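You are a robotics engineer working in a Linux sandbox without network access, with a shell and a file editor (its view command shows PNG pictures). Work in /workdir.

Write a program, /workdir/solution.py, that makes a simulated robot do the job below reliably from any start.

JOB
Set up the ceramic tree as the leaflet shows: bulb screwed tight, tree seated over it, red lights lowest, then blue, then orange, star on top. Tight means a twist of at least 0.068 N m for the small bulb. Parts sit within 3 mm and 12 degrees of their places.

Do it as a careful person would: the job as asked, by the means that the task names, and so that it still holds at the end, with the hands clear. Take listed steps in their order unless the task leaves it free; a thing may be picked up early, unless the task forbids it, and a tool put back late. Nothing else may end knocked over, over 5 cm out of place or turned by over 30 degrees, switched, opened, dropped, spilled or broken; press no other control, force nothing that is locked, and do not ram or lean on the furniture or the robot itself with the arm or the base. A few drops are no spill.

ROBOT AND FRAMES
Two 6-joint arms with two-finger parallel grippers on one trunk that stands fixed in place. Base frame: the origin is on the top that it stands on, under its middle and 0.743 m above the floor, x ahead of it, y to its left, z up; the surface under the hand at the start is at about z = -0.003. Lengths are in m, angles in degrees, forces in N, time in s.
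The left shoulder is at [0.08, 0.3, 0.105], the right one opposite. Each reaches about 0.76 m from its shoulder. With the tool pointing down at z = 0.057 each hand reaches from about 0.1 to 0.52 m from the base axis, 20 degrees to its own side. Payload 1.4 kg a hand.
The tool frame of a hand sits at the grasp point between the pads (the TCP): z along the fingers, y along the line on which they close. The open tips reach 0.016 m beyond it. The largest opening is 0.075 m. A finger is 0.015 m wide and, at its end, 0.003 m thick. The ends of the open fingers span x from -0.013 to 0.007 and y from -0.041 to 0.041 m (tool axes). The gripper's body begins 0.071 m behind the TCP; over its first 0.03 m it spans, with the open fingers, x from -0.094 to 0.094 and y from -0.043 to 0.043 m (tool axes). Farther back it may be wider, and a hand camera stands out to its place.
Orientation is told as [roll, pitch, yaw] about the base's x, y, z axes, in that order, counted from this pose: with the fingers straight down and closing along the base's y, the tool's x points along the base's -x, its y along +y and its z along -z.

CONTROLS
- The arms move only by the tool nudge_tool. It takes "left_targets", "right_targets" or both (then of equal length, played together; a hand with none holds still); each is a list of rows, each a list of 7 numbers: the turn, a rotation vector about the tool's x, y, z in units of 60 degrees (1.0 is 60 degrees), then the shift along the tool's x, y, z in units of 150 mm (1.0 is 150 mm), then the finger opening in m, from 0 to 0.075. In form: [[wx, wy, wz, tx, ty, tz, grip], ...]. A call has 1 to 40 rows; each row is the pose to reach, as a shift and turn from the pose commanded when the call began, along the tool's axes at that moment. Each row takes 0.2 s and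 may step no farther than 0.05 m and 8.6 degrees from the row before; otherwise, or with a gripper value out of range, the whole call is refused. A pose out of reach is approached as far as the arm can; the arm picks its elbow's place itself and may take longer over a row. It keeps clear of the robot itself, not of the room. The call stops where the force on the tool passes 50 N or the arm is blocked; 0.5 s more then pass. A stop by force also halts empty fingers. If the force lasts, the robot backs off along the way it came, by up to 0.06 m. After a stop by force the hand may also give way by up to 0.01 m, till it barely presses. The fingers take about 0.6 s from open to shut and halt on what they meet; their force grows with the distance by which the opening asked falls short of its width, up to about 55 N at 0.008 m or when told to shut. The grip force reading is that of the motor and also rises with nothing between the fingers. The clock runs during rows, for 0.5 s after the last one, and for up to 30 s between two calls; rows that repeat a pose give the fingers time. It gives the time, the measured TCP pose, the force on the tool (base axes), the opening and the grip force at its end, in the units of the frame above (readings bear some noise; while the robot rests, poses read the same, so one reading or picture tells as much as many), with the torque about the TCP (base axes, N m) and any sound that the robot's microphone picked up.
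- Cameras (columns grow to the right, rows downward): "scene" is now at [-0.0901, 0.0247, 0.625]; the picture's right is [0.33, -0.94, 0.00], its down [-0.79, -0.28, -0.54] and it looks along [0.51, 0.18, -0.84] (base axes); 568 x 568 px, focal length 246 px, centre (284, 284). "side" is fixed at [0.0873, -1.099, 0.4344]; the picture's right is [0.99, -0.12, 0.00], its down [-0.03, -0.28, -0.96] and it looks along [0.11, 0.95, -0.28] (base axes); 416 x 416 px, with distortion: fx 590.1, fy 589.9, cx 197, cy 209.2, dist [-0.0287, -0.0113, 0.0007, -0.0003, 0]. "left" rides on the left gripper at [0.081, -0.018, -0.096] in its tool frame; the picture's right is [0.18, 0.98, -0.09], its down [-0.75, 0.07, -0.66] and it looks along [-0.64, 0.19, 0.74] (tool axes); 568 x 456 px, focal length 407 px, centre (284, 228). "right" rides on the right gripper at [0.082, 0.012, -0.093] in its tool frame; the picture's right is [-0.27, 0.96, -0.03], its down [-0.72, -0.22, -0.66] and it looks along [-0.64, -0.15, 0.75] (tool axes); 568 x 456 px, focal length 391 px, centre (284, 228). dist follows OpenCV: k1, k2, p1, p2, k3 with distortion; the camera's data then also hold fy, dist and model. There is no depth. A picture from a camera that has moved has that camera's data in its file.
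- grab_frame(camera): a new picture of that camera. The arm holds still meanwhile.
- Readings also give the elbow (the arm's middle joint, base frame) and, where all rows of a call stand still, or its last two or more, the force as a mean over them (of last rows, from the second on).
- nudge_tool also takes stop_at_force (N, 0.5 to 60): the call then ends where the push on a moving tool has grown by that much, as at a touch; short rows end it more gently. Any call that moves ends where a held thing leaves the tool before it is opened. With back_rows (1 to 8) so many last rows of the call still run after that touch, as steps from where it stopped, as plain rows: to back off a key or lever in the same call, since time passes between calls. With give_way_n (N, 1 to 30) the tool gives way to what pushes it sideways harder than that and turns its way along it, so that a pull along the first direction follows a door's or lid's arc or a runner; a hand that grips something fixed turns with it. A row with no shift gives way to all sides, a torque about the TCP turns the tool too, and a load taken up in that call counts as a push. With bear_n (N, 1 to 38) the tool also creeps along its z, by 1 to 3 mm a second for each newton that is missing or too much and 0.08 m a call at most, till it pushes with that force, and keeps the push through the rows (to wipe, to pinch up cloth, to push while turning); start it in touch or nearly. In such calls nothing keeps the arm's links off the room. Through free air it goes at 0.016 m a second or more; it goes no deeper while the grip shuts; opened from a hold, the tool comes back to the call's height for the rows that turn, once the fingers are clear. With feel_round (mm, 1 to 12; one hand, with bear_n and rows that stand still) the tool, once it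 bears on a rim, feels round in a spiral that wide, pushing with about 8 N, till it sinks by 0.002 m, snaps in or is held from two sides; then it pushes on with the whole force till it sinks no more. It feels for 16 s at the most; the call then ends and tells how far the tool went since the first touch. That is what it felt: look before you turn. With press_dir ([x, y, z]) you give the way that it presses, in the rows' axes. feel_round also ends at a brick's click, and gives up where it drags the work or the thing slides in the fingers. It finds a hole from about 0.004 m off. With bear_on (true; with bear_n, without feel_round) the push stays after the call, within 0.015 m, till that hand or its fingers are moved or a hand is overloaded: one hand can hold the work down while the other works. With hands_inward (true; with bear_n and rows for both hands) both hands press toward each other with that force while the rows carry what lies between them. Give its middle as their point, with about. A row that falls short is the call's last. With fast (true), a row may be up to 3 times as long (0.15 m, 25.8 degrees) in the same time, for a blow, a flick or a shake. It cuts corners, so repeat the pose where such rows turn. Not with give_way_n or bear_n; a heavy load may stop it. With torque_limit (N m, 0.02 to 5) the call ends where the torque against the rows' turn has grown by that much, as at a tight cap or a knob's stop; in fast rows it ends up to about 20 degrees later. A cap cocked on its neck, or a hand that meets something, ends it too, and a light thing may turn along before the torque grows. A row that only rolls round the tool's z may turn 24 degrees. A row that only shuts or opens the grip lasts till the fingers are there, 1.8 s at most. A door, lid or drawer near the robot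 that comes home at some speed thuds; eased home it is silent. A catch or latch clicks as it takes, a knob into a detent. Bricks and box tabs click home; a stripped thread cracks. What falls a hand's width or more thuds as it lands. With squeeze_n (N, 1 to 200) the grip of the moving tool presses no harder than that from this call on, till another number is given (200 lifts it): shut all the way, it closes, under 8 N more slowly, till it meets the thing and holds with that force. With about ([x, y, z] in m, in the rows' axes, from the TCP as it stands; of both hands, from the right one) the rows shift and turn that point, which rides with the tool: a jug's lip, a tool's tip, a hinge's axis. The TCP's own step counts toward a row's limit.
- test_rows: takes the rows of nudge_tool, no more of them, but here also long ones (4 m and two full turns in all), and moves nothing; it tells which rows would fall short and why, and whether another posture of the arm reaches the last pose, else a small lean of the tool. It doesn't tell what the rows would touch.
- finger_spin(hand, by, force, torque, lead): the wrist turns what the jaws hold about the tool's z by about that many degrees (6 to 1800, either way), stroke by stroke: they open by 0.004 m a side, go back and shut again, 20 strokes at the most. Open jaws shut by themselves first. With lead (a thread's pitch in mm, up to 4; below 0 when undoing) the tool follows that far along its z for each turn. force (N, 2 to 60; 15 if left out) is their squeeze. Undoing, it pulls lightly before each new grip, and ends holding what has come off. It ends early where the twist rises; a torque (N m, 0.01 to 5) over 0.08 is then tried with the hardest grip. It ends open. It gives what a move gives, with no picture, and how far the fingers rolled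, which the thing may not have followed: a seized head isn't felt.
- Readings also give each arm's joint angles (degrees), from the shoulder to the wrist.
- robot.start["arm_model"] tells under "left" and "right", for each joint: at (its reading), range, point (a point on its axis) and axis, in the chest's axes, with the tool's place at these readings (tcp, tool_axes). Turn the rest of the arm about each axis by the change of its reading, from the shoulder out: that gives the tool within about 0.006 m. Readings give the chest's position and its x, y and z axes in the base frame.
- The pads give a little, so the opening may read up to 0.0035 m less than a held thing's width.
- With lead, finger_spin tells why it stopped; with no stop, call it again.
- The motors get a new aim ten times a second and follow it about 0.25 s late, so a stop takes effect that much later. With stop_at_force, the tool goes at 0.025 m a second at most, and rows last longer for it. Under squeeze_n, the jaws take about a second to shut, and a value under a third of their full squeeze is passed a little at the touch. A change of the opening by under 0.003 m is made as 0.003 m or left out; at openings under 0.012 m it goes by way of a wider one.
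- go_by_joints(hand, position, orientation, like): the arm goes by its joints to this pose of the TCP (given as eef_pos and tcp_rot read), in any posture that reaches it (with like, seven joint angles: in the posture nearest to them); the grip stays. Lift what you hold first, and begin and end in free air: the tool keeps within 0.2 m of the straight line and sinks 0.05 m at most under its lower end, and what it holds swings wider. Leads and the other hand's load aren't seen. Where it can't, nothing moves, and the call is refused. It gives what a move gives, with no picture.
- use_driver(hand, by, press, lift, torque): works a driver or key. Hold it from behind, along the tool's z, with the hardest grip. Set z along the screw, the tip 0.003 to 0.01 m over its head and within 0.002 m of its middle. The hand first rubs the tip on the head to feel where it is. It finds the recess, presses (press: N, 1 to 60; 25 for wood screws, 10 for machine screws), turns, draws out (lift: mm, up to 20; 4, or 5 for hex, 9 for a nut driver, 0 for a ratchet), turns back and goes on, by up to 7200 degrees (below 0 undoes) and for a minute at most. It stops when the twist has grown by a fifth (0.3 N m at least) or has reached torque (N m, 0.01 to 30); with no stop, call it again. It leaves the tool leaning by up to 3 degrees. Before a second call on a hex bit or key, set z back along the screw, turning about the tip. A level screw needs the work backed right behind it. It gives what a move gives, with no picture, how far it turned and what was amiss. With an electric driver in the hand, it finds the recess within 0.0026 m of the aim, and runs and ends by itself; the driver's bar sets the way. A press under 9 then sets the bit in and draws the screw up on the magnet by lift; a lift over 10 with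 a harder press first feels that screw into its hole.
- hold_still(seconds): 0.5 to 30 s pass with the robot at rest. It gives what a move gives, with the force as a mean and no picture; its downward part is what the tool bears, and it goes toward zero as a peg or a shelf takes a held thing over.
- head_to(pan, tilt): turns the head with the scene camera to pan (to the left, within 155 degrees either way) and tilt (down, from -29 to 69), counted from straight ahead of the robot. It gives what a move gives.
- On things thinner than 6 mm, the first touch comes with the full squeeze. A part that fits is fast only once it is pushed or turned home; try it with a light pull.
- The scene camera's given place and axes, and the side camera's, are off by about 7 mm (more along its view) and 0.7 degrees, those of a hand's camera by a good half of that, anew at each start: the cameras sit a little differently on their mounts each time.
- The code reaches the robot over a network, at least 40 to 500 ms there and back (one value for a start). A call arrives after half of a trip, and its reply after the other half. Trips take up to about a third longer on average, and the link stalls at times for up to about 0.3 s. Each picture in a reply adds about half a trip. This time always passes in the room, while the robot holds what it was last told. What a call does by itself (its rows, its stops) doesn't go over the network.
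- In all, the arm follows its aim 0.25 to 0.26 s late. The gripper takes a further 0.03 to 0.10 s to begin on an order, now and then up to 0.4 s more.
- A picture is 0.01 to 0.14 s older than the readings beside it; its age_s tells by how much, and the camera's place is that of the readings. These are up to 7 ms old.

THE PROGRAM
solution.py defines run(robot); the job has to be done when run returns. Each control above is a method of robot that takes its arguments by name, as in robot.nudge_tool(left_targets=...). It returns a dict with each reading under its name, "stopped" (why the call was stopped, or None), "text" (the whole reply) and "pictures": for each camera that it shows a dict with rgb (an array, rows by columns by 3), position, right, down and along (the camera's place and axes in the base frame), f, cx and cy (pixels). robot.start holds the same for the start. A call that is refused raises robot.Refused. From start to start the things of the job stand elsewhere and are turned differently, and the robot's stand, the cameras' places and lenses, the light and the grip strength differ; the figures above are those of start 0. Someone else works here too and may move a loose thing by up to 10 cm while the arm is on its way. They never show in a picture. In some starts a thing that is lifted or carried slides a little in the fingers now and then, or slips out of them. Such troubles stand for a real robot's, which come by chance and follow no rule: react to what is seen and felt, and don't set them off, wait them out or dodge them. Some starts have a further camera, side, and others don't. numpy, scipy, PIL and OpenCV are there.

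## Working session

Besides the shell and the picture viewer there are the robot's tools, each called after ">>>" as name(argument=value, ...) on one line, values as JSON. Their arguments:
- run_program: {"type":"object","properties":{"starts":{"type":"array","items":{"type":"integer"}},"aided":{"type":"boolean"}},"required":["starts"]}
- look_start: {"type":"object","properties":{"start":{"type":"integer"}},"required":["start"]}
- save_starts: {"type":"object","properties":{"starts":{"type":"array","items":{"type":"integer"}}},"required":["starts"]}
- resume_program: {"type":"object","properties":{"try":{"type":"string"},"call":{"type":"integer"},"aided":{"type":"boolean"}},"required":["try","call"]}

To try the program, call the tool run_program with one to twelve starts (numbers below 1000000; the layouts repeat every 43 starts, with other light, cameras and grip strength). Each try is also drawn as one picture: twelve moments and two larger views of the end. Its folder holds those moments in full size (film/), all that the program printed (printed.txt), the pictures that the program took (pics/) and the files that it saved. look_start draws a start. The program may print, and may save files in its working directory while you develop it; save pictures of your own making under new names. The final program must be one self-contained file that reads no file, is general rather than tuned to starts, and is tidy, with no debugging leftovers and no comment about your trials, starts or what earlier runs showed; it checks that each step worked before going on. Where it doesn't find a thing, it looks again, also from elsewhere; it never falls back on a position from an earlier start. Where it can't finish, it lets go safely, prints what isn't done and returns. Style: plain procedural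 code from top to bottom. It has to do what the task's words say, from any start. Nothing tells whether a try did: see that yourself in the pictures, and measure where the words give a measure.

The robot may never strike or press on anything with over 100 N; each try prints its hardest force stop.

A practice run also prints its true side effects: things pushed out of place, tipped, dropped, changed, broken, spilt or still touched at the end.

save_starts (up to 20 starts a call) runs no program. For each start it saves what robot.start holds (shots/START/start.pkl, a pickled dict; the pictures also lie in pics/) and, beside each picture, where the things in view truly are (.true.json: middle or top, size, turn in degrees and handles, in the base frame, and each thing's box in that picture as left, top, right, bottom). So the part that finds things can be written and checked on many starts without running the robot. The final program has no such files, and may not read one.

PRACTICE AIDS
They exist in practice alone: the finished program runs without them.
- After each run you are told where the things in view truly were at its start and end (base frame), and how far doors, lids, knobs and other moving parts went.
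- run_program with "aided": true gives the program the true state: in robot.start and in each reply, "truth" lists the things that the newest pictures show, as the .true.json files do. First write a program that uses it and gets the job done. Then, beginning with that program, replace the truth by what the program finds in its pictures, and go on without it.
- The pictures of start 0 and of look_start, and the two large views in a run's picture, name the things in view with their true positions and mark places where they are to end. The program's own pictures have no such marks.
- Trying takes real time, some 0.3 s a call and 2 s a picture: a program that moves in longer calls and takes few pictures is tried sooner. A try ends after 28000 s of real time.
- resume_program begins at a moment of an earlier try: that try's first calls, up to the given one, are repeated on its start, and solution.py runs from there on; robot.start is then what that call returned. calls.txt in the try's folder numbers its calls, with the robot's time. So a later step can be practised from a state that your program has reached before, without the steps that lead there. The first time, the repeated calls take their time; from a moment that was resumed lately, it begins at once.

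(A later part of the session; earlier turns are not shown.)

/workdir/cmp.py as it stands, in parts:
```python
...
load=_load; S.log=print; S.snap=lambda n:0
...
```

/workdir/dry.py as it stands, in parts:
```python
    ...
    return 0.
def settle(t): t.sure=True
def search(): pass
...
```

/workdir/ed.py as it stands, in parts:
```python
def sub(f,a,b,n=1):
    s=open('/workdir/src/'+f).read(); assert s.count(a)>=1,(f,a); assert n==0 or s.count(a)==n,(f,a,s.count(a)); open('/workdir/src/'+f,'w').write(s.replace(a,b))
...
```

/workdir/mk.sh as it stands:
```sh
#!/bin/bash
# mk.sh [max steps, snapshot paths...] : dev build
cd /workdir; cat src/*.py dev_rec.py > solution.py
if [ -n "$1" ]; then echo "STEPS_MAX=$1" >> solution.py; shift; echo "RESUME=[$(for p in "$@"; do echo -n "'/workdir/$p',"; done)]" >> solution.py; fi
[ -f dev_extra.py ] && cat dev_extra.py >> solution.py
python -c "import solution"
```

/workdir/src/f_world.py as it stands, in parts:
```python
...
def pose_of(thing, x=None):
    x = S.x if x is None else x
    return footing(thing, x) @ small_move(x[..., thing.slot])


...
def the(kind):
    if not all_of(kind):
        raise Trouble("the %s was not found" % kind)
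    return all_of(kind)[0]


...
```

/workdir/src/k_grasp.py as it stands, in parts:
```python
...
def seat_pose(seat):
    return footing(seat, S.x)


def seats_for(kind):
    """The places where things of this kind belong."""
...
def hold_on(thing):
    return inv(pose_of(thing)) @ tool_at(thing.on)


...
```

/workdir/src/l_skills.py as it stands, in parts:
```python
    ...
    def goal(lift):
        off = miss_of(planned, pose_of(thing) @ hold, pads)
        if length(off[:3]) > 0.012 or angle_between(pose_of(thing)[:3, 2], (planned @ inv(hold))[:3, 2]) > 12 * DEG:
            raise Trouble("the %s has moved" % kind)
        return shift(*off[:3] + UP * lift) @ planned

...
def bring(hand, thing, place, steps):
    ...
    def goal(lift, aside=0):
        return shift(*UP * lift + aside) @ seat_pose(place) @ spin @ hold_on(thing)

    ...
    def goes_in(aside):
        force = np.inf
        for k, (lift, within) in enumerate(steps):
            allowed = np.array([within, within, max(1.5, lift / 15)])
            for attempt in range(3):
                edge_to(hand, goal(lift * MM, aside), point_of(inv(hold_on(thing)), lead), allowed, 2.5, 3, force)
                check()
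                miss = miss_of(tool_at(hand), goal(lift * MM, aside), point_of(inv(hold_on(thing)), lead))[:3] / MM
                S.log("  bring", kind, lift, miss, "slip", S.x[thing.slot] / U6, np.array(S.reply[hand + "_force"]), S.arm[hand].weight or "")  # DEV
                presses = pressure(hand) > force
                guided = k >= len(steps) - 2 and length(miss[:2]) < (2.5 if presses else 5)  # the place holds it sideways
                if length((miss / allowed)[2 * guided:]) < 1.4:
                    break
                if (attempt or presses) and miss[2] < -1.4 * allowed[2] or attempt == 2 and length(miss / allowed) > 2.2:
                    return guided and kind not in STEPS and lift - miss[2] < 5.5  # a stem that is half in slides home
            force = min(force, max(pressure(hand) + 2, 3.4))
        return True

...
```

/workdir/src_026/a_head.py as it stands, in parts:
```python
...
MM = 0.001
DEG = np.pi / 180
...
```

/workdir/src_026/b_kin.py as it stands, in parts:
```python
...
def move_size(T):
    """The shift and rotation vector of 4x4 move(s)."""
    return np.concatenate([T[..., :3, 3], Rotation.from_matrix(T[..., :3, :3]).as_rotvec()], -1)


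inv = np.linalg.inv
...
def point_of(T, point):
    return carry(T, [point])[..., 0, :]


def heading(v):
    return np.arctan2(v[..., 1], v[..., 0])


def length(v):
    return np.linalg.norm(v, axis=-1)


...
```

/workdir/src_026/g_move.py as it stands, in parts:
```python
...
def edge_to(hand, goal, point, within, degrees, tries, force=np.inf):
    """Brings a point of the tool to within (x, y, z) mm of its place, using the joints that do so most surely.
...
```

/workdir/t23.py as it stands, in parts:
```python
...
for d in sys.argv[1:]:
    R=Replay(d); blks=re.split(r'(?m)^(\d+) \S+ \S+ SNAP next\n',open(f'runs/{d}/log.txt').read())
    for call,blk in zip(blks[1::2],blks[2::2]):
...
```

```bash
cd /workdir && grep -v SNAP runs/026_start20/log.txt | awk '$1>=715 && $1<=860' | cut -c1-140; grep -c "move tree" runs/02[056]_*/log.txt | tr '\n' ' ' | sed 's/runs\///g; s/\/log.txt//g'; python - <<'E'
from rp import *
for f in sorted(glob.glob('runs/026_start20/snap*')):
    load(f); t=the('tree')
    if t.on: print(f[-8:-4],move_size(inv(seat_pose(seats_for('tree')[0]))@pose_of(t))/np.array([MM]*3+[DEG]*3),pose_of(the('base'))[:3,3]/MM,heading(pose_of(the('base'))[:,0])/DEG,pose_of(t)[:3,3]/MM)
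E
```

```text
725 1104s p244 take orange 40 miss [0.7,-3.0,0.7,-0.5,-0.3,0.3]
726 1106s p244   width 12.2 12.8 force 17.3
731 1118s p245 pull [0.9,-0.3,0.7,1.4,1.1,2.0]
739 1126s p248   bring orange 15 [2.9,1.9,1.0] slip [-0.0,0.4,0.7,0.9,0.2,-0.5] [0.2,-0.6,0.7] 
742 1129s p249   bring orange 15 [-0.4,-0.5,-0.7] slip [-0.0,0.5,0.9,0.9,0.3,-0.5] [0.2,0.0,-1.2] 
744 1132s p250   bring orange 8 [-0.2,-0.3,-1.5] slip [-0.0,0.5,1.0,0.9,0.4,-0.5] [-1.1,2.7,3.0] 
746 1134s p251   bring orange 1.5 [-0.2,-0.5,-4.5] slip [-0.0,0.6,1.2,0.9,0.4,-0.4] [-2.3,4.1,3.9] 
746 1134s p251 RIM 0
758 1149s p256   bring orange 15 [-0.1,-0.3,0.7] slip [-0.1,0.5,0.8,1.1,0.3,0.1] [0.2,0.4,-0.3] 
762 1153s p258   bring orange 8 [-0.0,-0.1,1.4] slip [-0.1,0.5,0.8,1.2,0.2,0.4] [-0.9,2.9,1.0] 
765 1156s p260   bring orange 1.5 [-0.3,0.1,-3.8] slip [-0.1,0.6,0.8,1.3,0.2,0.7] [-0.8,4.8,4.4] 
772 1165s p264 put orange [0.1,0.1,0.5,0.7,0.2,0.3]
772 1165s p264 move orange 42 right None cost 6.55 lean -100
785 1196s p268 take orange 42 miss [0.4,0.8,-0.4,0.4,-0.5,0.4]
786 1199s p268   width 12.2 12.8 force 18.5
795 1211s p272   bring orange 8 [0.4,1.8,0.0] slip [-0.0,1.0,-0.4,1.0,-0.3,0.2] [-0.7,-0.1,0.2] 
797 1212s p273   bring orange 1.5 [-0.4,0.5,-0.1] slip [-0.0,1.0,-0.5,1.1,-0.3,0.2] [0.2,0.5,1.0] 
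802 1218s p275 put orange [-0.1,1.4,1.2,1.3,-0.2,-0.3]
807 1229s p277 check_on tree 1 2 2
807 1229s p277 move tree 1 left ('tree', 0) cost 1.18 lean -40
818 1246s p281 take tree 1 miss [-1.2,0.7,0.3,-0.9,-0.2,-0.4]
819 1248s p281   width 22 21.4 force 44.9
834 1268s p287   bring tree 60 [1.2,1.6,-0.0] slip [1.3,-4.2,-0.3,-1.3,-0.5,-0.2] [0.7,-1.8,-5.9] 7.95
837 1272s p289   bring tree 35 [-1.4,0.5,-1.3] slip [1.1,-3.7,-0.3,-1.1,-0.4,-0.2] [0.9,-0.8,-5.9] 7.95
840 1275s p291   bring tree 13 [-0.7,0.7,-0.7] slip [1.1,-3.8,-0.3,-1.1,-0.3,-0.2] [1.2,-0.3,-5.9] 7.95
844 1279s p293   bring tree 5 [0.2,0.4,-1.2] slip [0.8,-3.2,-0.3,-0.9,-0.2,-0.2] [-1.6,-0.3,-7.3] 7.95
849 1284s p295   bring tree 0 [-0.7,1.2,-1.6] slip [0.7,-3.1,-0.3,-0.8,-0.2,-0.2] [1.0,-1.0,-6.3] 7.95
858 1294s p299 put tree [0.1,0.0,-0.6,-0.0,-0.1,0.5]
858 1294s p299 move orange 42 right ('orange', 1) cost 2.76 lean -70
860 1300s p299 pull [-1.1,-0.1,-0.7,-0.8,-0.5,0.3]
020_start1:1 020_start12:1 020_start24:1 020_start28:1 020_start46:1 020_start9:1 025_start10:1 025_start11:1 025_start14:1 025_start16:1 025_start17:1 025_start2:1 025_start23:1 025_start4:1 025_start6:1 025_start7:1 026_start0:1 026_start17:2 026_start18:1 026_start19:1 026_start20:3 026_start25:1 026_start26:1 026_start27:1 026_start29:1 026_start3:1 0312 [ 0.51 -0.29 -0.17 -0.03 -0.28 -0.85] [226.62 181.32  -9.4 ] 38.17288865889716 [227.2  181.4   20.82]
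0349 [ 0.6  -0.98 -0.13  0.09 -0.27 -0.91] [226.99 180.84  -9.45] 38.08303796390629 [228.05 180.44  20.8 ]
0382 [ 1.36 -0.26 -0.59  0.18 -0.23 -0.84] [227.14 181.59  -9.4 ] 38.28169052933285 [228.36 182.22  20.38]
0417 [ 1.17 -0.5  -0.72  0.15 -0.2  -0.86] [227.2  181.36  -9.38] 38.27509080123289 [228.43 181.69  20.26]
0468 [ 1.67 -0.54 -0.73  0.12 -0.22 -0.7 ] [227.33 181.61  -9.29] 38.44529905759201 [228.97 182.22  20.36]
0512 [ 1.16 -0.69 -0.77  0.08 -0.18 -1.05] [227.17 181.65  -9.25] 38.3559648528033 [228.5  181.83  20.37]
0576 [ 1.19 -0.78 -0.77  0.08 -0.15 -1.04] [227.22 181.44  -9.09] 38.42863092691571 [228.63 181.57  20.52]
0617 [ 0.83 -0.97 -0.64  0.1  -0.12 -1.02] [227.1  181.29  -8.87] 38.460173671696545 [228.36 181.06  20.85]
0661 [ 0.7  -0.91 -0.63  0.1  -0.11 -1.11] [226.97 181.25  -8.87] 38.4470596921332 [228.09 180.98  20.86]
0704 [ 0.44 -0.78 -0.64  0.11 -0.14 -1.08] [226.84 181.35  -8.9 ] 38.45275684305743 [227.68 181.02  20.81]
0772 [ 1.35 -1.98 -0.63  0.07 -0.19 -2.3 ] [226.94 181.13  -8.85] 38.22532603989155 [229.23 180.41  20.85]
0802 [ 1.05 -3.   -0.63  0.06 -0.19 -2.41] [226.79 181.15  -8.84] 38.143878260355415 [229.47 179.44  20.87]
0807 [ 0.75 -3.87 -2.02 -0.01  0.03 -2.27] [226.78 181.13  -8.83] 38.1439723041264 [229.75 178.55  19.49]
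0858 [ 0.06  0.01 -0.64 -0.05 -0.14  0.55] [227.79 180.89  -8.87] 38.45355302231041 [227.82 180.95  20.83]
0978 [ 0.19 -0.17 -0.72  0.24 -0.08  1.09] [228.04 180.73  -8.87] 38.115305734650605 [228.31 180.73  20.73]
0982 [-0.08 -0.14 -0.82  0.26 -0.08  0.96] [227.9  180.7   -8.88] 38.044550616693385 [227.92 180.55  20.64]
0998 [-0.06 -0.2  -0.81  0.26 -0.07  0.96] [227.9  180.72  -8.88] 38.04532648556851 [227.99 180.54  20.64]
1034 [-0.22 -0.36 -0.74  0.22 -0.07  0.84] [227.44 180.62  -8.85] 38.044384770030995 [227.49 180.21  20.74]
1081 [ 1.51  0.42 -0.5   0.14 -0.09  1.41] [227.41 180.68  -8.87] 37.92039798414656 [228.35 181.95  20.98]
1129 [ 0.58  0.4  -0.5   0.13 -0.13  0.94] [227.39 180.65  -8.87] 37.844256322005016 [227.6  181.34  20.97]
1151 [ 0.23  0.12 -0.5   0.12 -0.12  0.92] [227.4  180.61  -8.86] 37.80738372024055 [227.51 180.86  20.98]
```

```bash
cd /workdir && python - <<'E'
from ed import *
sub('l_skills.py','''            for attempt in range(3):
                edge_to(hand, goal(lift * MM, aside), point_of(inv(hold_on(thing)), lead), allowed, 2.5, 3, force)
''','''            for attempts_left in range(2 if k else 4, -1, -1):
                edge_to(hand, goal(lift * MM, aside), point_of(inv(hold_on(thing)), lead), allowed, 2.5, 3, force)
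''')
sub('l_skills.py','''                if length((miss / allowed)[2 * guided:]) < 1.4:
                    break
                if (attempt or presses) and miss[2] < -1.4 * allowed[2] or attempt == 2 and length(miss / allowed) > 2.2:
''','''                if length((miss / allowed)[2 * guided:]) < (1.4 if attempts_left else 2.2):
                    break
                held_up = k and (attempts_left < 2 or presses) and miss[2] < -1.5 * allowed[2]
                if held_up or not attempts_left:
''')
E
./mk.sh; rm -rf src_027; cp -r src src_027; export OMP_NUM_THREADS=1 OPENBLAS_NUM_THREADS=1; sed -i 's/^def settle(t): t.sure=True/def settle(t): t.sure=True\ndef pressure(h): return 0/' dry.py; timeout 300 python dry.py 20 2>&1 | tail -8
```

```text
20 cpu 60 things 17 moves buL0 trL1 reL1 reL1 reL1 reR2 blL1 blL2 blR2 blR4 orL1 orR2 orR3 orR-10 orL6 stL0 | nowatch 0 | The tree is set up.
```

>>> run_program(starts=[44,48,51,52,55,56,58,64,67,71,45,47])

```text
start 44: the program ran to its end; ended at 1401 s after 880 calls; force stops 0; side effects: none; picture: runs/027_start44/film.png
truly, at the start (base frame, m): tree base middle [0.301, 0.197, 0.013], turned 24.0 degrees; ceramic tree middle [0.214, 0.405, 0.081], turned 19.0 degrees; peg light middle [0.401, 0.048, 0.011], turned 60.0 degrees; peg light middle [0.422, -0.114, 0.011], turned 80.0 degrees; peg light middle [0.392, -0.119, 0.011], turned 48.0 degrees; peg light middle [0.304, -0.141, 0.011], turned -146.0 degrees; peg light middle [0.191, 0.006, 0.011], turned 124.0 degrees; peg light middle [0.412, -0.003, 0.011], turned 10.0 degrees; peg light middle [0.348, 0.062, 0.011], turned 21.0 degrees; peg light middle [0.268, -0.115, 0.015], turned 86.0 degrees; peg light middle [0.259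, -0.076, 0.015], turned 146.0 degrees; peg light middle [0.345, -0.136, 0.011], turned -103.0 degrees; peg light middle [0.225, 0.034, 0.011], turned -13.0 degrees; peg light middle [0.423, -0.046, 0.011], turned 44.0 degrees; star middle [0.386, -0.048, 0.027], turned 146.0 degrees; small bulb middle [0.288, 0.051, 0.002], turned -29.0 degrees
truly, at the end (base frame, m): tree base middle [0.301, 0.196, 0.013], turned 26.0 degrees; ceramic tree middle [0.302, 0.195, 0.11], turned -64.0 degrees; peg light middle [0.324, 0.26, 0.047], turned -40.0 degrees; peg light middle [0.28, 0.131, 0.047], turned -143.0 degrees; peg light middle [0.237, 0.217, 0.047], turned 62.0 degrees; peg light middle [0.366, 0.173, 0.047], turned 165.0 degrees; peg light middle [0.351, 0.219, 0.09], turned 171.0 degrees; peg light middle [0.278, 0.245, 0.09], turned -28.0 degrees; peg light middle [0.326, 0.146, 0.09], turned 32.0 degrees; peg light middle [0.252, 0.171, 0.09], turned -75.0 degrees; peg light middle [0.339, 0.183, 0.134], turned -49.0 degrees; peg light middle [0.289, 0.157, 0.134], turned -131.0 degrees; peg light middle [0.263, 0.209, 0.134], turned 47.0 degrees; peg light middle [0.315, 0.234, 0.134], turned 125.0 degrees; star middle [0.302, 0.195, 0.219], turned 116.0 degrees; small bulb middle [0.301, 0.196, 0.047], turned -123.0 degrees
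The tree is set up.

start 48: the program ran to its end; ended at 1527 s after 938 calls; force stops 0; side effects: none; picture: runs/027_start48/film.png
truly, at the start (base frame, m): tree base middle [0.298, 0.104, 0.021], turned 35.0 degrees; ceramic tree middle [0.23, 0.386, 0.095], turned -27.0 degrees; peg light middle [0.267, -0.095, 0.024], turned 72.0 degrees; peg light middle [0.346, -0.232, 0.005], turned -172.0 degrees; peg light middle [0.18, -0.025, 0.005], turned 110.0 degrees; peg light middle [0.447, -0.223, 0.005], turned 6.0 degrees; peg light middle [0.261, -0.051, 0.024], turned -176.0 degrees; peg light middle [0.291, 0.014, 0.005], turned -166.0 degrees; peg light middle [0.36, -0.126, 0.024], turned 155.0 degrees; peg light middle [0.273, -0.138, 0.024], turned 112.0 degrees; peg light middle [0.334, 0.007, 0.018], turned 48.0 degrees; peg light middle [0.311, -0.089, 0.024], turned 43.0 degrees; peg light middle [0.407, -0.231, 0.005], turned 9.0 degrees; peg light middle [0.366, -0.17, 0.024], turned 179.0 degrees; star middle [0.413, -0.119, 0.036], turned -23.0 degrees; small bulb middle [0.401, -0.032, 0.031], turned -129.0 degrees
truly, at the end (base frame, m): tree base middle [0.296, 0.107, 0.021], turned 13.0 degrees; ceramic tree middle [0.296, 0.107, 0.127], turned -76.0 degrees; peg light middle [0.334, 0.17, 0.058], turned -48.0 degrees; peg light middle [0.232, 0.145, 0.058], turned -75.0 degrees; peg light middle [0.359, 0.068, 0.058], turned -113.0 degrees; peg light middle [0.257, 0.043, 0.058], turned 126.0 degrees; peg light middle [0.238, 0.093, 0.105], turned 80.0 degrees; peg light middle [0.31, 0.049, 0.105], turned -116.0 degrees; peg light middle [0.282, 0.165, 0.105], turned 56.0 degrees; peg light middle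 [0.354, 0.121, 0.105], turned -124.0 degrees; peg light middle [0.273, 0.069, 0.153], turned 20.0 degrees; peg light middle [0.319, 0.144, 0.153], turned 6.0 degrees; peg light middle [0.334, 0.084, 0.153], turned 152.0 degrees; peg light middle [0.258, 0.13, 0.153], turned -127.0 degrees; star middle [0.296, 0.107, 0.245], turned -77.0 degrees; small bulb middle [0.296, 0.107, 0.058], turned 60.0 degrees
The tree is set up.

start 51: the program ran to its end; ended at 1251 s after 791 calls; force stops 0; side effects: none; picture: runs/027_start51/film.png
truly, at the start (base frame, m): tree base middle [0.259, 0.216, 0.013], turned -63.0 degrees; ceramic tree middle [0.28, 0.43, 0.085], turned 27.0 degrees; peg light middle [0.303, 0.038, 0.011], turned 32.0 degrees; peg light middle [0.209, -0.107, 0.016], turned -95.0 degrees; peg light middle [0.244, -0.149, 0.011], turned 94.0 degrees; peg light middle [0.184, -0.017, 0.016], turned -107.0 degrees; peg light middle [0.167, -0.099, 0.016], turned -135.0 degrees; peg light middle [0.211, 0.058, 0.011], turned -89.0 degrees; peg light middle [0.25, -0.116, 0.016], turned 164.0 degrees; peg light middle [0.266, 0.044, 0.011], turned -135.0 degrees; peg light middle [0.217, -0.066, 0.016], turned -112.0 degrees; peg light middle [0.337, -0.1, 0.011], turned -3.0 degrees; peg light middle [0.302, -0.163, 0.011], turned 144.0 degrees; peg light middle [0.181, 0.065, 0.011], turned -48.0 degrees; star middle [0.308, -0.085, 0.027], turned -87.0 degrees; small bulb middle [0.372, 0.008, 0.001], turned -33.0 degrees
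truly, at the end (base frame, m): tree base middle [0.259, 0.216, 0.013], turned -64.0 degrees; ceramic tree middle [0.26, 0.216, 0.115], turned -64.0 degrees; peg light middle [0.192, 0.238, 0.049], turned -157.0 degrees; peg light middle [0.328, 0.193, 0.049], turned 107.0 degrees; peg light middle [0.237, 0.148, 0.049], turned 92.0 degrees; peg light middle [0.283, 0.283, 0.049], turned -41.0 degrees; peg light middle [0.311, 0.241, 0.094], turned -9.0 degrees; peg light middle [0.286, 0.164, 0.094], turned -53.0 degrees; peg light middle [0.21, 0.19, 0.094], turned -145.0 degrees; peg light middle [0.235, 0.267, 0.094], turned 36.0 degrees; peg light middle [0.22, 0.229, 0.139], turned -124.0 degrees; peg light middle [0.3, 0.202, 0.139], turned 14.0 degrees; peg light middle [0.247, 0.176, 0.139], turned 150.0 degrees; peg light middle [0.274, 0.256, 0.139], turned -38.0 degrees; star middle [0.26, 0.216, 0.228], turned -64.0 degrees; small bulb middle [0.259, 0.216, 0.049], turned 28.0 degrees
The tree is set up.

start 52: the simulator could not run this start; take another

start 55: the program ran to its end; ended at 1436 s after 937 calls; force stops 0; side effects: none; picture: runs/027_start55/film.png
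truly, at the start (base frame, m): tree base middle [0.358, 0.168, 0.013], turned -91.0 degrees; ceramic tree middle [0.377, 0.382, 0.085], turned 48.0 degrees; peg light middle [0.237, -0.058, 0.016], turned 135.0 degrees; peg light middle [0.344, -0.192, -0.002], turned 165.0 degrees; peg light middle [0.207, -0.126, 0.011], turned -73.0 degrees; peg light middle [0.339, 0.003, 0.016], turned 107.0 degrees; peg light middle [0.3, -0.164, -0.002], turned -14.0 degrees; peg light middle [0.391, -0.009, 0.013], turned 57.0 degrees; peg light middle [0.307, -0.119, 0.016], turned 101.0 degrees; peg light middle [0.402, -0.09, 0.011], turned -37.0 degrees; peg light middle [0.298, 0.013, 0.016], turned 148.0 degrees; peg light middle [0.379, -0.168, 0.011], turned -109.0 degrees; peg light middle [0.267, -0.109, 0.016], turned 7.0 degrees; peg light middle [0.223, 0.058, 0.011], turned -48.0 degrees; star middle [0.367, -0.091, 0.028], turned 76.0 degrees; small bulb middle [0.417, 0.02, 0.003], turned -62.0 degrees
truly, at the end (base frame, m): tree base middle [0.358, 0.167, 0.013], turned -91.0 degrees; ceramic tree middle [0.359, 0.167, 0.115], turned -92.0 degrees; peg light middle [0.41, 0.215, 0.049], turned 176.0 degrees; peg light middle [0.307, 0.119, 0.049], turned -29.0 degrees; peg light middle [0.311, 0.218, 0.049], turned -9.0 degrees; peg light middle [0.407, 0.115, 0.049], turned -30.0 degrees; peg light middle [0.357, 0.11, 0.094], turned -156.0 degrees; peg light middle [0.361, 0.224, 0.094], turned -65.0 degrees; peg light middle [0.416, 0.165, 0.094], turned 142.0 degrees; peg light middle [0.302, 0.169, 0.094], turned -137.0 degrees; peg light middle [0.389, 0.196, 0.139], turned -141.0 degrees; peg light middle [0.33, 0.198, 0.139], turned -96.0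 degrees; peg light middle [0.387, 0.136, 0.139], turned 22.0 degrees; peg light middle [0.328, 0.138, 0.139], turned 24.0 degrees; star middle [0.359, 0.167, 0.227], turned 178.0 degrees; small bulb middle [0.358, 0.167, 0.049], turned -133.0 degrees
Mishap: the bulb can't be put there as it is held
Mishap: the tree is not seen where it was
Mishap: the blue is not seen where it was
The tree is set up.

start 56: the program ran to its end; ended at 1894 s after 1234 calls; force stops 0; side effects: none; picture: runs/027_start56/film.png
truly, at the start (base frame, m): tree base middle [0.368, 0.068, 0.014], turned -175.0 degrees; ceramic tree middle [0.278, 0.275, 0.084], turned 92.0 degrees; peg light middle [0.261, -0.012, 0.012], turned 50.0 degrees; peg light middle [0.277, -0.052, 0.017], turned 89.0 degrees; peg light middle [0.377, -0.226, 0.012], turned -170.0 degrees; peg light middle [0.311, -0.218, 0.012], turned 116.0 degrees; peg light middle [0.304, -0.139, 0.017], turned -66.0 degrees; peg light middle [0.264, -0.133, 0.017], turned -41.0 degrees; peg light middle [0.298, -0.18, 0.017], turned 176.0 degrees; peg light middle [0.317, -0.058, 0.017], turned 20.0 degrees; peg light middle [0.197, -0.2, 0.012], turned -37.0 degrees; peg light middle [0.225, -0.01, 0.012], turned -120.0 degrees; peg light middle [0.223, -0.126, 0.017], turned -117.0 degrees; peg light middle [0.23, -0.086, 0.017], turned -13.0 degrees; star middle [0.354, -0.147, 0.028], turned -90.0 degrees; small bulb middle [0.399, -0.071, 0.003], turned 118.0 degrees
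truly, at the end (base frame, m): tree base middle [0.369, 0.068, 0.014], turned -175.0 degrees; ceramic tree middle [0.369, 0.068, 0.113], turned 5.0 degrees; peg light middle [0.422, 0.023, 0.049], turned 15.0 degrees; peg light middle [0.414, 0.121, 0.049], turned -46.0 degrees; peg light middle [0.324, 0.015, 0.049], turned -161.0 degrees; peg light middle [0.316, 0.112, 0.049], turned -170.0 degrees; peg light middle [0.425, 0.072, 0.093], turned -168.0 degrees; peg light middle [0.374, 0.012, 0.093], turned 64.0 degrees; peg light middle [0.365, 0.124, 0.093], turned 114.0 degrees; peg light middle [0.314, 0.063, 0.093], turned 25.0 degrees; peg light middle [0.396, 0.099, 0.137], turned 5.0 degrees; peg light middle [0.338, 0.094, 0.137], turned -48.0 degrees; peg light middle [0.342, 0.036, 0.137], turned -106.0 degrees; peg light middle [0.401, 0.041, 0.137], turned -19.0 degrees; star middle [0.369, 0.067, 0.224], turned 4.0 degrees; small bulb middle [0.369, 0.068, 0.049], turned 113.0 degrees
Mishap: the tree does not go into its place
The tree is set up.

start 58: the program ran to its end; ended at 1213 s after 810 calls; force stops 0; side effects: none; picture: runs/027_start58/film.png
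truly, at the start (base frame, m): tree base middle [0.323, 0.182, 0.02], turned -35.0 degrees; ceramic tree middle [0.522, 0.378, 0.089], turned -97.0 degrees; peg light middle [0.271, -0.092, 0.018], turned 5.0 degrees; peg light middle [0.138, -0.063, 0.018], turned 132.0 degrees; peg light middle [0.187, 0.057, 0.023], turned -49.0 degrees; peg light middle [0.154, -0.027, 0.023], turned -20.0 degrees; peg light middle [0.127, 0.003, 0.023], turned 112.0 degrees; peg light middle [0.181, -0.058, 0.023], turned 29.0 degrees; peg light middle [0.111, -0.038, 0.018], turned 31.0 degrees; peg light middle [0.212, -0.031, 0.023], turned 171.0 degrees; peg light middle [0.157, 0.03, 0.023], turned -152.0 degrees; peg light middle [0.288, 0.061, 0.018], turned -175.0 degrees; peg light middle [0.242, -0.003, 0.023], turned -150.0 degrees; star middle [0.245, -0.067, 0.034], turned -58.0 degrees; small bulb middle [0.341, 0.001, 0.011], turned 105.0 degrees; cream cleanser middle [0.375, -0.15, 0.107], turned 160.0 degrees
truly, at the end (base frame, m): tree base middle [0.323, 0.183, 0.02], turned -36.0 degrees; ceramic tree middle [0.323, 0.182, 0.118], turned -127.0 degrees; peg light middle [0.313, 0.25, 0.055], turned 9.0 degrees; peg light middle [0.333, 0.113, 0.055], turned -178.0 degrees; peg light middle [0.391, 0.191, 0.055], turned 61.0 degrees; peg light middle [0.255, 0.171, 0.055], turned -179.0 degrees; peg light middle [0.356, 0.226, 0.099], turned -72.0 degrees; peg light middle [0.29, 0.138, 0.099], turned -37.0 degrees; peg light middle [0.279, 0.215, 0.099], turned -117.0 degrees; peg light middle [0.367, 0.148, 0.099], turned -140.0 degrees; peg light middle [0.283, 0.176, 0.142], turned -21.0 degrees; peg light middle [0.317, 0.222, 0.142], turned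 58.0 degrees; peg light middle [0.329, 0.141, 0.142], turned 144.0 degrees; peg light middle [0.363, 0.188, 0.142], turned -40.0 degrees; star middle [0.323, 0.182, 0.228], turned -36.0 degrees; small bulb middle [0.323, 0.183, 0.055], turned -60.0 degrees
The tree is set up.

start 64: the program ran to its end; ended at 1779 s after 870 calls; force stops 0; side effects: none; picture: runs/027_start64/film.png
truly, at the start (base frame, m): tree base middle [0.265, 0.322, 0.011], turned -166.0 degrees; ceramic tree middle [0.146, 0.487, 0.081], turned 71.0 degrees; peg light middle [0.267, 0.126, 0.014], turned 4.0 degrees; peg light middle [0.236, 0.077, 0.014], turned 131.0 degrees; peg light middle [0.316, 0.095, 0.014], turned -123.0 degrees; peg light middle [0.294, 0.006, 0.014], turned -120.0 degrees; peg light middle [0.285, 0.046, 0.014], turned -76.0 degrees; peg light middle [0.227, 0.117, 0.014], turned 108.0 degrees; peg light middle [0.334, 0.015, 0.014], turned 35.0 degrees; peg light middle [0.41, 0.065, 0.009], turned 115.0 degrees; peg light middle [0.329, -0.023, 0.009], turned 140.0 degrees; peg light middle [0.194, 0.143, 0.009], turned -141.0 degrees; peg light middle [0.278, 0.163, 0.009], turned -2.0 degrees; peg light middle [0.327, 0.205, -0.004], turned -170.0 degrees; star middle [0.374, 0.066, 0.025], turned 90.0 degrees; small bulb middle [0.392, 0.149, 0.0], turned -33.0 degrees
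truly, at the end (base frame, m): tree base middle [0.265, 0.323, 0.011], turned -165.0 degrees; ceramic tree middle [0.265, 0.322, 0.11], turned 14.0 degrees; peg light middle [0.301, 0.381, 0.046], turned 27.0 degrees; peg light middle [0.324, 0.286, 0.046], turned 144.0 degrees; peg light middle [0.206, 0.358, 0.046], turned 153.0 degrees; peg light middle [0.23, 0.262, 0.046], turned -48.0 degrees; peg light middle [0.319, 0.336, 0.09], turned 119.0 degrees; peg light middle [0.252, 0.376, 0.09], turned -75.0 degrees; peg light middle [0.279, 0.268, 0.09], turned 5.0 degrees; peg light middle [0.212, 0.308, 0.09], turned -20.0 degrees; peg light middle [0.23, 0.343, 0.134], turned -168.0 degrees; peg light middle [0.244, 0.287, 0.134], turned -21.0 degrees; peg light middle [0.3, 0.301, 0.134], turned 42.0 degrees; peg light middle [0.286, 0.358, 0.134], turned 94.0 degrees; star middle [0.266, 0.323, 0.221], turned -166.0 degrees; small bulb middle [0.265, 0.323, 0.046], turned -95.0 degrees
Mishap: the left arm was stopped on its way
The tree is set up.

start 67: the program ran to its end; ended at 2502 s after 1428 calls; force stops 0; side effects: none; picture: runs/027_start67/film.png
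truly, at the start (base frame, m): tree base middle [0.34, 0.13, 0.015], turned -167.0 degrees; ceramic tree middle [0.415, 0.338, 0.087], turned -70.0 degrees; peg light middle [0.374, -0.218, 0.013], turned -126.0 degrees; peg light middle [0.478, -0.161, 0.0], turned -99.0 degrees; peg light middle [0.307, -0.114, 0.018], turned 67.0 degrees; peg light middle [0.384, -0.004, 0.013], turned 76.0 degrees; peg light middle [0.291, 0.005, 0.0], turned -3.0 degrees; peg light middle [0.273, -0.065, 0.018], turned -128.0 degrees; peg light middle [0.27, -0.268, 0.0], turned 171.0 degrees; peg light middle [0.314, -0.286, 0.0], turned 169.0 degrees; peg light middle [0.25, -0.19, 0.018], turned 160.0 degrees; peg light middle [0.265, -0.107, 0.018], turned -21.0 degrees; peg light middle [0.163, -0.023, 0.013], turned 32.0 degrees; peg light middle [0.357, -0.045, 0.013], turned -61.0 degrees; star middle [0.35, -0.166, 0.03], turned -155.0 degrees; small bulb middle [0.366, -0.082, 0.025], turned 51.0 degrees
truly, at the end (base frame, m): tree base middle [0.34, 0.13, 0.015], turned -167.0 degrees; ceramic tree middle [0.339, 0.13, 0.118], turned -78.0 degrees; peg light middle [0.3, 0.071, 0.051], turned -160.0 degrees; peg light middle [0.399, 0.091, 0.051], turned -96.0 degrees; peg light middle [0.378, 0.191, 0.051], turned 116.0 degrees; peg light middle [0.279, 0.17, 0.051], turned 48.0 degrees; peg light middle [0.327, 0.187, 0.097], turned -65.0 degrees; peg light middle [0.396, 0.142, 0.097], turned -25.0 degrees; peg light middle [0.351, 0.074, 0.097], turned 115.0 degrees; peg light middle [0.283, 0.118, 0.097], turned -99.0 degrees; peg light middle [0.316, 0.095, 0.143], turned 108.0 degrees; peg light middle [0.375, 0.108, 0.143], turned -20.0 degrees;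 peg light middle [0.362, 0.166, 0.143], turned 81.0 degrees; peg light middle [0.303, 0.154, 0.143], turned 35.0 degrees; star middle [0.339, 0.13, 0.232], turned -78.0 degrees; small bulb middle [0.34, 0.13, 0.051], turned -90.0 degrees
Mishap: the blue is not seen where it was
Mishap: the orange is not seen where it was
The tree is set up.

start 71: the program ran to its end; ended at 1650 s after 990 calls; force stops 0; side effects: none; picture: runs/027_start71/film.png
truly, at the start (base frame, m): tree base middle [0.244, 0.214, 0.02], turned 162.0 degrees; ceramic tree middle [0.311, 0.396, 0.098], turned 86.0 degrees; peg light middle [0.215, 0.07, 0.023], turned -118.0 degrees; peg light middle [0.421, -0.006, 0.004], turned 94.0 degrees; peg light middle [0.311, 0.158, 0.004], turned 5.0 degrees; peg light middle [0.261, 0.073, 0.023], turned -23.0 degrees; peg light middle [0.261, -0.125, 0.004], turned 3.0 degrees; peg light middle [0.269, -0.063, 0.023], turned 74.0 degrees; peg light middle [0.118, 0.029, 0.004], turned -18.0 degrees; peg light middle [0.312, -0.015, 0.023], turned -103.0 degrees; peg light middle [0.288, -0.135, 0.004], turned -169.0 degrees; peg light middle [0.275, 0.125, 0.004], turned 178.0 degrees; peg light middle [0.347, 0.154, 0.004], turned 4.0 degrees; peg light middle [0.221, -0.02, 0.023], turned -16.0 degrees; star middle [0.367, -0.011, 0.036], turned 23.0 degrees; small bulb middle [0.206, -0.197, 0.008], turned 176.0 degrees
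truly, at the end (base frame, m): tree base middle [0.244, 0.214, 0.02], turned 162.0 degrees; ceramic tree middle [0.246, 0.214, 0.13], turned -18.0 degrees; peg light middle [0.178, 0.179, 0.059], turned 148.0 degrees; peg light middle [0.211, 0.283, 0.059], turned -27.0 degrees; peg light middle [0.281, 0.145, 0.059], turned 24.0 degrees; peg light middle [0.314, 0.249, 0.059], turned 16.0 degrees; peg light middle [0.187, 0.233, 0.108], turned 79.0 degrees; peg light middle [0.265, 0.273, 0.108], turned -25.0 degrees; peg light middle [0.226, 0.155, 0.108], turned -29.0 degrees; peg light middle [0.304, 0.194, 0.108], turned 81.0 degrees; peg light middle [0.286, 0.234, 0.157], turned -20.0 degrees; peg light middle [0.206, 0.193, 0.157], turned 104.0 degrees; peg light middle [0.266, 0.173, 0.157], turned 77.0 degrees; peg light middle [0.225, 0.254, 0.157], turned 84.0 degrees; star middle [0.245, 0.213, 0.252], turned -18.0 degrees; small bulb middle [0.244, 0.214, 0.059], turned 85.0 degrees
Mishap: the bulb is not seen where it was
The tree is set up.

start 45: the program ran to its end; ended at 1330 s after 859 calls; force stops 0; side effects: none; picture: runs/027_start45/film.png
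truly, at the start (base frame, m): tree base middle [0.291, 0.012, 0.017], turned 98.0 degrees; ceramic tree middle [0.191, 0.14, 0.088], turned 90.0 degrees; peg light middle [0.367, -0.207, 0.02], turned 14.0 degrees; peg light middle [0.438, -0.131, 0.015], turned 165.0 degrees; peg light middle [0.359, -0.166, 0.02], turned -154.0 degrees; peg light middle [0.343, -0.297, 0.02], turned 7.0 degrees; peg light middle [0.319, -0.141, 0.015], turned -78.0 degrees; peg light middle [0.277, -0.183, 0.02], turned -57.0 degrees; peg light middle [0.398, -0.352, 0.002], turned -162.0 degrees; peg light middle [0.231, -0.166, 0.015], turned -178.0 degrees; peg light middle [0.302, -0.305, 0.02], turned 43.0 degrees; peg light middle [0.326, -0.216, 0.02], turned 22.0 degrees; peg light middle [0.318, -0.175, 0.02], turned 123.0 degrees; peg light middle [0.349, -0.333, 0.015], turned 4.0 degrees; star middle [0.425, -0.238, 0.031], turned -106.0 degrees; small bulb middle [0.408, -0.156, 0.026], turned -73.0 degrees
truly, at the end (base frame, m): tree base middle [0.291, 0.012, 0.017], turned 98.0 degrees; ceramic tree middle [0.291, 0.013, 0.117], turned 8.0 degrees; peg light middle [0.235, 0.056, 0.052], turned 2.0 degrees; peg light middle [0.248, -0.043, 0.052], turned -143.0 degrees; peg light middle [0.333, 0.069, 0.052], turned 112.0 degrees; peg light middle [0.347, -0.029, 0.052], turned 14.0 degrees; peg light middle [0.298, -0.043, 0.097], turned -87.0 degrees; peg light middle [0.235, 0.005, 0.097], turned 65.0 degrees; peg light middle [0.346, 0.021, 0.097], turned 38.0 degrees; peg light middle [0.283, 0.069, 0.097], turned 121.0 degrees; peg light middle [0.324, -0.013, 0.142], turned 176.0 degrees; peg light middle [0.316, 0.046, 0.142], turned 25.0 degrees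; peg light middle [0.258, 0.038, 0.142], turned 145.0 degrees; peg light middle [0.265, -0.02, 0.142], turned 143.0 degrees; star middle [0.291, 0.013, 0.229], turned -173.0 degrees; small bulb middle [0.291, 0.012, 0.052], turned 28.0 degrees
Mishap: the fingers don't get round the orange
The tree is set up.

start 47: the program ran to its end; ended at 1507 s after 854 calls; force stops 0; side effects: none; picture: runs/027_start47/film.png
truly, at the start (base frame, m): tree base middle [0.29, 0.067, 0.017], turned 16.0 degrees; ceramic tree middle [0.32, 0.272, 0.085], turned 172.0 degrees; peg light middle [0.259, -0.149, 0.02], turned -111.0 degrees; peg light middle [0.254, -0.189, 0.02], turned -8.0 degrees; peg light middle [0.219, -0.144, 0.02], turned -88.0 degrees; peg light middle [0.145, -0.248, 0.015], turned 60.0 degrees; peg light middle [0.184, -0.099, 0.02], turned -80.0 degrees; peg light middle [0.221, -0.26, 0.015], turned 18.0 degrees; peg light middle [0.147, -0.081, 0.015], turned -132.0 degrees; peg light middle [0.174, -0.179, 0.02], turned 177.0 degrees; peg light middle [0.181, -0.259, 0.015], turned 113.0 degrees; peg light middle [0.179, -0.139, 0.02], turned -71.0 degrees; peg light middle [0.348, -0.129, 0.015], turned -175.0 degrees; peg light middle [0.214, -0.184, 0.02], turned -21.0 degrees; star middle [0.302, -0.194, 0.031], turned 147.0 degrees; small bulb middle [0.312, -0.115, 0.026], turned 83.0 degrees
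truly, at the end (base frame, m): tree base middle [0.291, 0.067, 0.017], turned 15.0 degrees; ceramic tree middle [0.291, 0.067, 0.114], turned 106.0 degrees; peg light middle [0.325, 0.126, 0.051], turned -89.0 degrees; peg light middle [0.232, 0.1, 0.051], turned -3.0 degrees; peg light middle [0.258, 0.008, 0.051], turned 4.0 degrees; peg light middle [0.35, 0.033, 0.051], turned 33.0 degrees; peg light middle [0.239, 0.053, 0.094], turned -43.0 degrees; peg light middle [0.306, 0.014, 0.094], turned 48.0 degrees; peg light middle [0.277, 0.12, 0.094], turned -52.0 degrees; peg light middle [0.344, 0.082, 0.094], turned 46.0 degrees; peg light middle [0.326, 0.048, 0.137], turned -28.0 degrees; peg light middle [0.311, 0.102, 0.137], turned -26.0 degrees; peg light middle [0.272, 0.032, 0.137], turned -105.0 degrees; peg light middle [0.256, 0.087, 0.137], turned -32.0 degrees; star middle [0.291, 0.067, 0.221], turned 104.0 degrees; small bulb middle [0.291, 0.067, 0.051], turned 129.0 degrees
The tree is set up.
```

```bash
cd /workdir && cat tr.sh && ./tr.sh 027 3 | cut -c1-220 | head -200
```

```text
#!/bin/bash
# tr.sh RUN [context] : troubles of a run
for d in /workdir/runs/$1*; do echo "== $(basename $d) $(tail -n1 $d/log.txt)"; grep -v SNAP $d/log.txt | grep -B${2:-0} -E 'TROUBLE|!!|Error|lost|no watch|File' | grep -v '^--' | cut -c1-200; done
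== 027_start44 880 1401s p323 size 0.966 table -8.1 real 1760 cpu 196
== 027_start45 859 1330s p311 size 0.995 table -5.3 real 1709 cpu 187
688 1056s p247 check_on blue 51 2 2
688 1056s p247 move orange 54 left ('orange', 1) cost 1.46 lean -40
705 1083s p251 take orange 54 miss [-0.5,2.7,-5.0,0.6,0.5,0.4]
705 1083s p251 TROUBLE the fingers don't get round the orange
== 027_start47 854 1507s p312 size 0.960 table -4.4 real 1841 cpu 188
502 906s p172   bring blue 1.5 [-0.1,-0.6,-1.9] slip [0.3,-0.1,0.3,0.0,-0.7,0.1] [1.4,0.8,0.5] 
509 914s p176 put blue [-0.3,-0.0,-0.1,0.2,-0.3,0.1]
516 934s p179 check_on orange 47 0 3
516 934s p179 lost orange 47
== 027_start48 938 1527s p341 size 1.054 table -2.4 real 1928 cpu 214
== 027_start51 791 1251s p289 size 1.007 table -8.8 real 1587 cpu 169
58 132s p23 found orange 56 26.1 [True, None, True, None] [334.2,-103.5,-9.3] tilt 1
58 132s p23 best push 2.58
58 132s p23 push bulb 47 left [19.4,-20.2,0.0]
73 168s p26 lost bulb 47
== 027_start55 937 1436s p335 size 1.003 table -7.0 real 1893 cpu 201
58 131s p24 move bulb 110 right None cost 9.38 lean -180
73 153s p28 take bulb 110 miss [-0.1,-0.3,-2.2,-0.6,0.6,-0.3]
74 155s p28   width 53 53.6 force 15
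77 160s p29 TROUBLE the bulb can't be put there as it is held
258 446s p75 move tree 1 left ('tree', 0) cost 0.701 lean 50
268 458s p79 take tree 1 miss [0.3,0.2,0.6,0.4,0.4,0.3]
269 460s p79   width 21.5 20.9 force 44.3
278 482s p81 TROUBLE the tree is not seen where it was
280 488s p81 put aside tree [382.9,382.6,172.6] 1.1
286 501s p81 lost tree 1
671 1067s p227   width 12.1 12.4 force 20.3
685 1089s p233   bring blue 15 [0.4,-0.1,-0.2] slip [0.4,-0.1,0.1,0.1,-0.9,0.2] [2.0,5.1,1.3] 
689 1092s p235   bring blue 8 [0.1,-0.4,1.2] slip [0.4,-0.1,0.0,0.1,-0.9,0.2] [0.4,1.2,-0.6] 
692 1095s p237 TROUBLE the blue is not seen where it was
== 027_start56 1234 1894s p446 size 0.983 table -6.8 real 2336 cpu 283
63 168s p25 found bulb 129 0 [True, True, False, None, True, None] [400.3,-43.7,-3.5] tilt 79
63 168s p25 best push 5.62
63 168s p25 push bulb 129 right [-2.4,-58.0,0.0]
80 209s p28 lost bulb 129
112 262s p39   bring bulb 8 [-0.5,-0.0,-1.1] slip [-1.8,0.9,-3.0,1.6,1.4,-0.5] [0.3,2.5,0.2] 
114 264s p40   bring bulb 1.5 [-0.5,0.7,-1.0] slip [-1.9,0.8,-3.0,1.5,1.5,-0.5] [0.5,2.4,-0.4] 
119 270s p42 put bulb [5.3,0.7,-2.8,5.3,-6.4,-1.9]
119 270s p42 lost board 2
167 337s p59   bring bulb 0 [0.6,0.2,-0.7] slip [-0.7,1.3,-1.2,2.5,0.8,0.0] [3.5,-0.3,0.8] 
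175 347s p63 put bulb [0.1,-0.0,0.6,0.1,-0.6,-1.0]
184 369s p66 check_on orange 100 0 3
184 369s p66 lost orange 100
401 692s p109 settle base left 5
403 696s p110 settle base left 5
412 716s p113 check_on red 46 0 3
412 716s p113 lost red 46
496 810s p151   bring tree 0 [-1.5,0.7,-4.0] slip [-5.4,4.8,0.0,1.5,1.8,-0.3] [1.9,-0.4,2.3] 3.15
501 814s p153   bring tree 0 [-1.5,0.7,-3.9] slip [-5.7,5.1,-0.0,1.6,1.9,-0.3] [1.4,-0.4,0.7] 3.15
501 814s p153 RIM 1
502 818s p153 TROUBLE the tree does not go into its place
504 823s p153 put aside tree [275.0,274.4,169.2] 1.09
511 839s p153 lost tree 1
== 027_start58 810 1213s p297 size 0.973 table -1.8 real 1609 cpu 190
== 027_start64 870 1779s p302 size 0.983 table -9.4 real 2045 cpu 199
100 250s p36 move bulb 105 right ('bulb', 0) cost 2.74 lean -60
117 283s p40 take bulb 105 miss [1.5,0.7,-0.2,-0.3,0.2,0.6]
118 286s p40   width 20.2 21.9 force 14.7
126 303s p43 no watch no free way for the left arm
276 613s p74 move tree 1 left ('tree', 0) cost 0.16 lean -40
286 631s p78 take tree 1 miss [-0.5,0.2,-0.1,0.4,-0.1,0.1]
287 633s p78   width 20.9 20.5 force 42.7
293 646s p79 !! nudge_tool stopped in row 8 (left hand): the held thing left the tool; the commanded pose is now the measured one left joints allow a turn about the tool's z of: [160.0, -110.0]|stoppe
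295 648s p79 TROUBLE the left arm was stopped on its way
299 655s p79 lost tree 1
== 027_start67 1428 2502s p509 size 1.018 table -6.8 real 2999 cpu 400
400 688s p131 put red [-0.2,0.1,-0.2,-1.5,-0.5,0.2]
400 688s p131 best push 14.3
400 688s p131 push red 89 right [-57.3,9.3,0.0]
420 742s p134 lost red 89
424 748s p136 found red 101 2.06 [True, True] [461.9,-148.5,-0.6] tilt 90
424 748s p136 best push 4.82
424 748s p136 push red 101 right [23.3,-53.1,0.0]
440 790s p139 lost red 101
444 798s p141 found red 103 3.35 [True, True] [482.5,-183.2,-1.1] tilt 89
444 798s p141 best push 1.24
444 798s p141 push red 103 right [-43.6,-38.2,0.0]
460 838s p144 lost red 103
672 1128s p226   bring blue 8 [-1.3,-0.1,-1.9] slip [0.5,-1.7,0.0,-1.4,-0.6,-1.9] [0.6,-0.6,0.6] 
677 1133s p228   bring blue 1.5 [-2.3,0.4,-2.2] slip [0.5,-1.6,0.0,-1.4,-0.6,-1.8] [0.2,-0.1,-0.3] 
682 1138s p230   bring blue 1.5 [-2.4,0.3,-2.1] slip [0.5,-1.6,-0.0,-1.3,-0.6,-1.8] [0.8,0.5,0.1] 
689 1146s p234 TROUBLE the blue is not seen where it was
692 1154s p234 pull [1.3,-0.3,-0.9,1.5,1.2,-0.2]
701 1176s p237 check_on blue 36 0 3
701 1176s p237 lost blue 36
863 1529s p290 put blue [0.1,-0.4,1.0,0.0,0.3,0.3]
863 1529s p290 best push 15.1
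863 1529s p290 push blue 111 left [-6.3,57.7,0.0]
878 1575s p293 lost blue 111
1083 1901s p380 best push 1.67
1083 1901s p380 push orange 105 right [53.6,22.2,0.0]
1085 1924s p380 pull [1.2,-0.1,-0.0,-1.2,0.6,-0.3]
1088 1930s p381 TROUBLE the orange is not seen where it was
1096 1944s p384 check_on orange 105 0 3
1096 1944s p384 lost orange 105
1233 2153s p439 put orange [0.1,0.1,-0.1,-0.3,0.1,-0.0]
1239 2168s p441 check_on red 32 2 2
1247 2191s p444 check_on red 118 0 3
1247 2191s p444 lost red 118
1294 2259s p466 put red [0.0,0.2,-0.2,0.1,0.3,0.2]
1294 2259s p466 best push 13.8
1294 2259s p466 push orange 122 left [-16.4,-22.7,0.0]
1314 2316s p469 lost orange 122
== 027_start71 990 1650s p349 size 1.090 table -4.1 real 2121 cpu 316
56 133s p24 found blue 103 0 [True, None, None, True] [109.4,8.3,2.6] tilt 90
86 272s p33 found bulb 262 0 [True, True] [201.9,-159.4,16.2] tilt 104
86 272s p33 move bulb 262 right ('bulb', 0) cost 6.28 lean 60
92 290s p34 TROUBLE the bulb is not seen where it was
101 307s p37 check_on bulb 262 0 3
101 307s p37 lost bulb 262
657 1165s p219 move blue 52 right ('blue', 3) cost 3.71 lean -60
670 1185s p223 take blue 52 miss [-0.1,-0.1,-0.8,-0.1,-0.5,-0.4]
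671 1186s p223   width 13 13.5 force 15.2
679 1201s p226 no watch no place to look from
782 1349s p271 move orange 57 right ('orange', 3) cost 2.41 lean -70
796 1372s p275 take orange 57 miss [0.6,0.8,-0.5,-0.5,-0.2,-0.4]
797 1375s p275   width 13.2 13.5 force 15.8
805 1388s p278 no watch no place to look from
```

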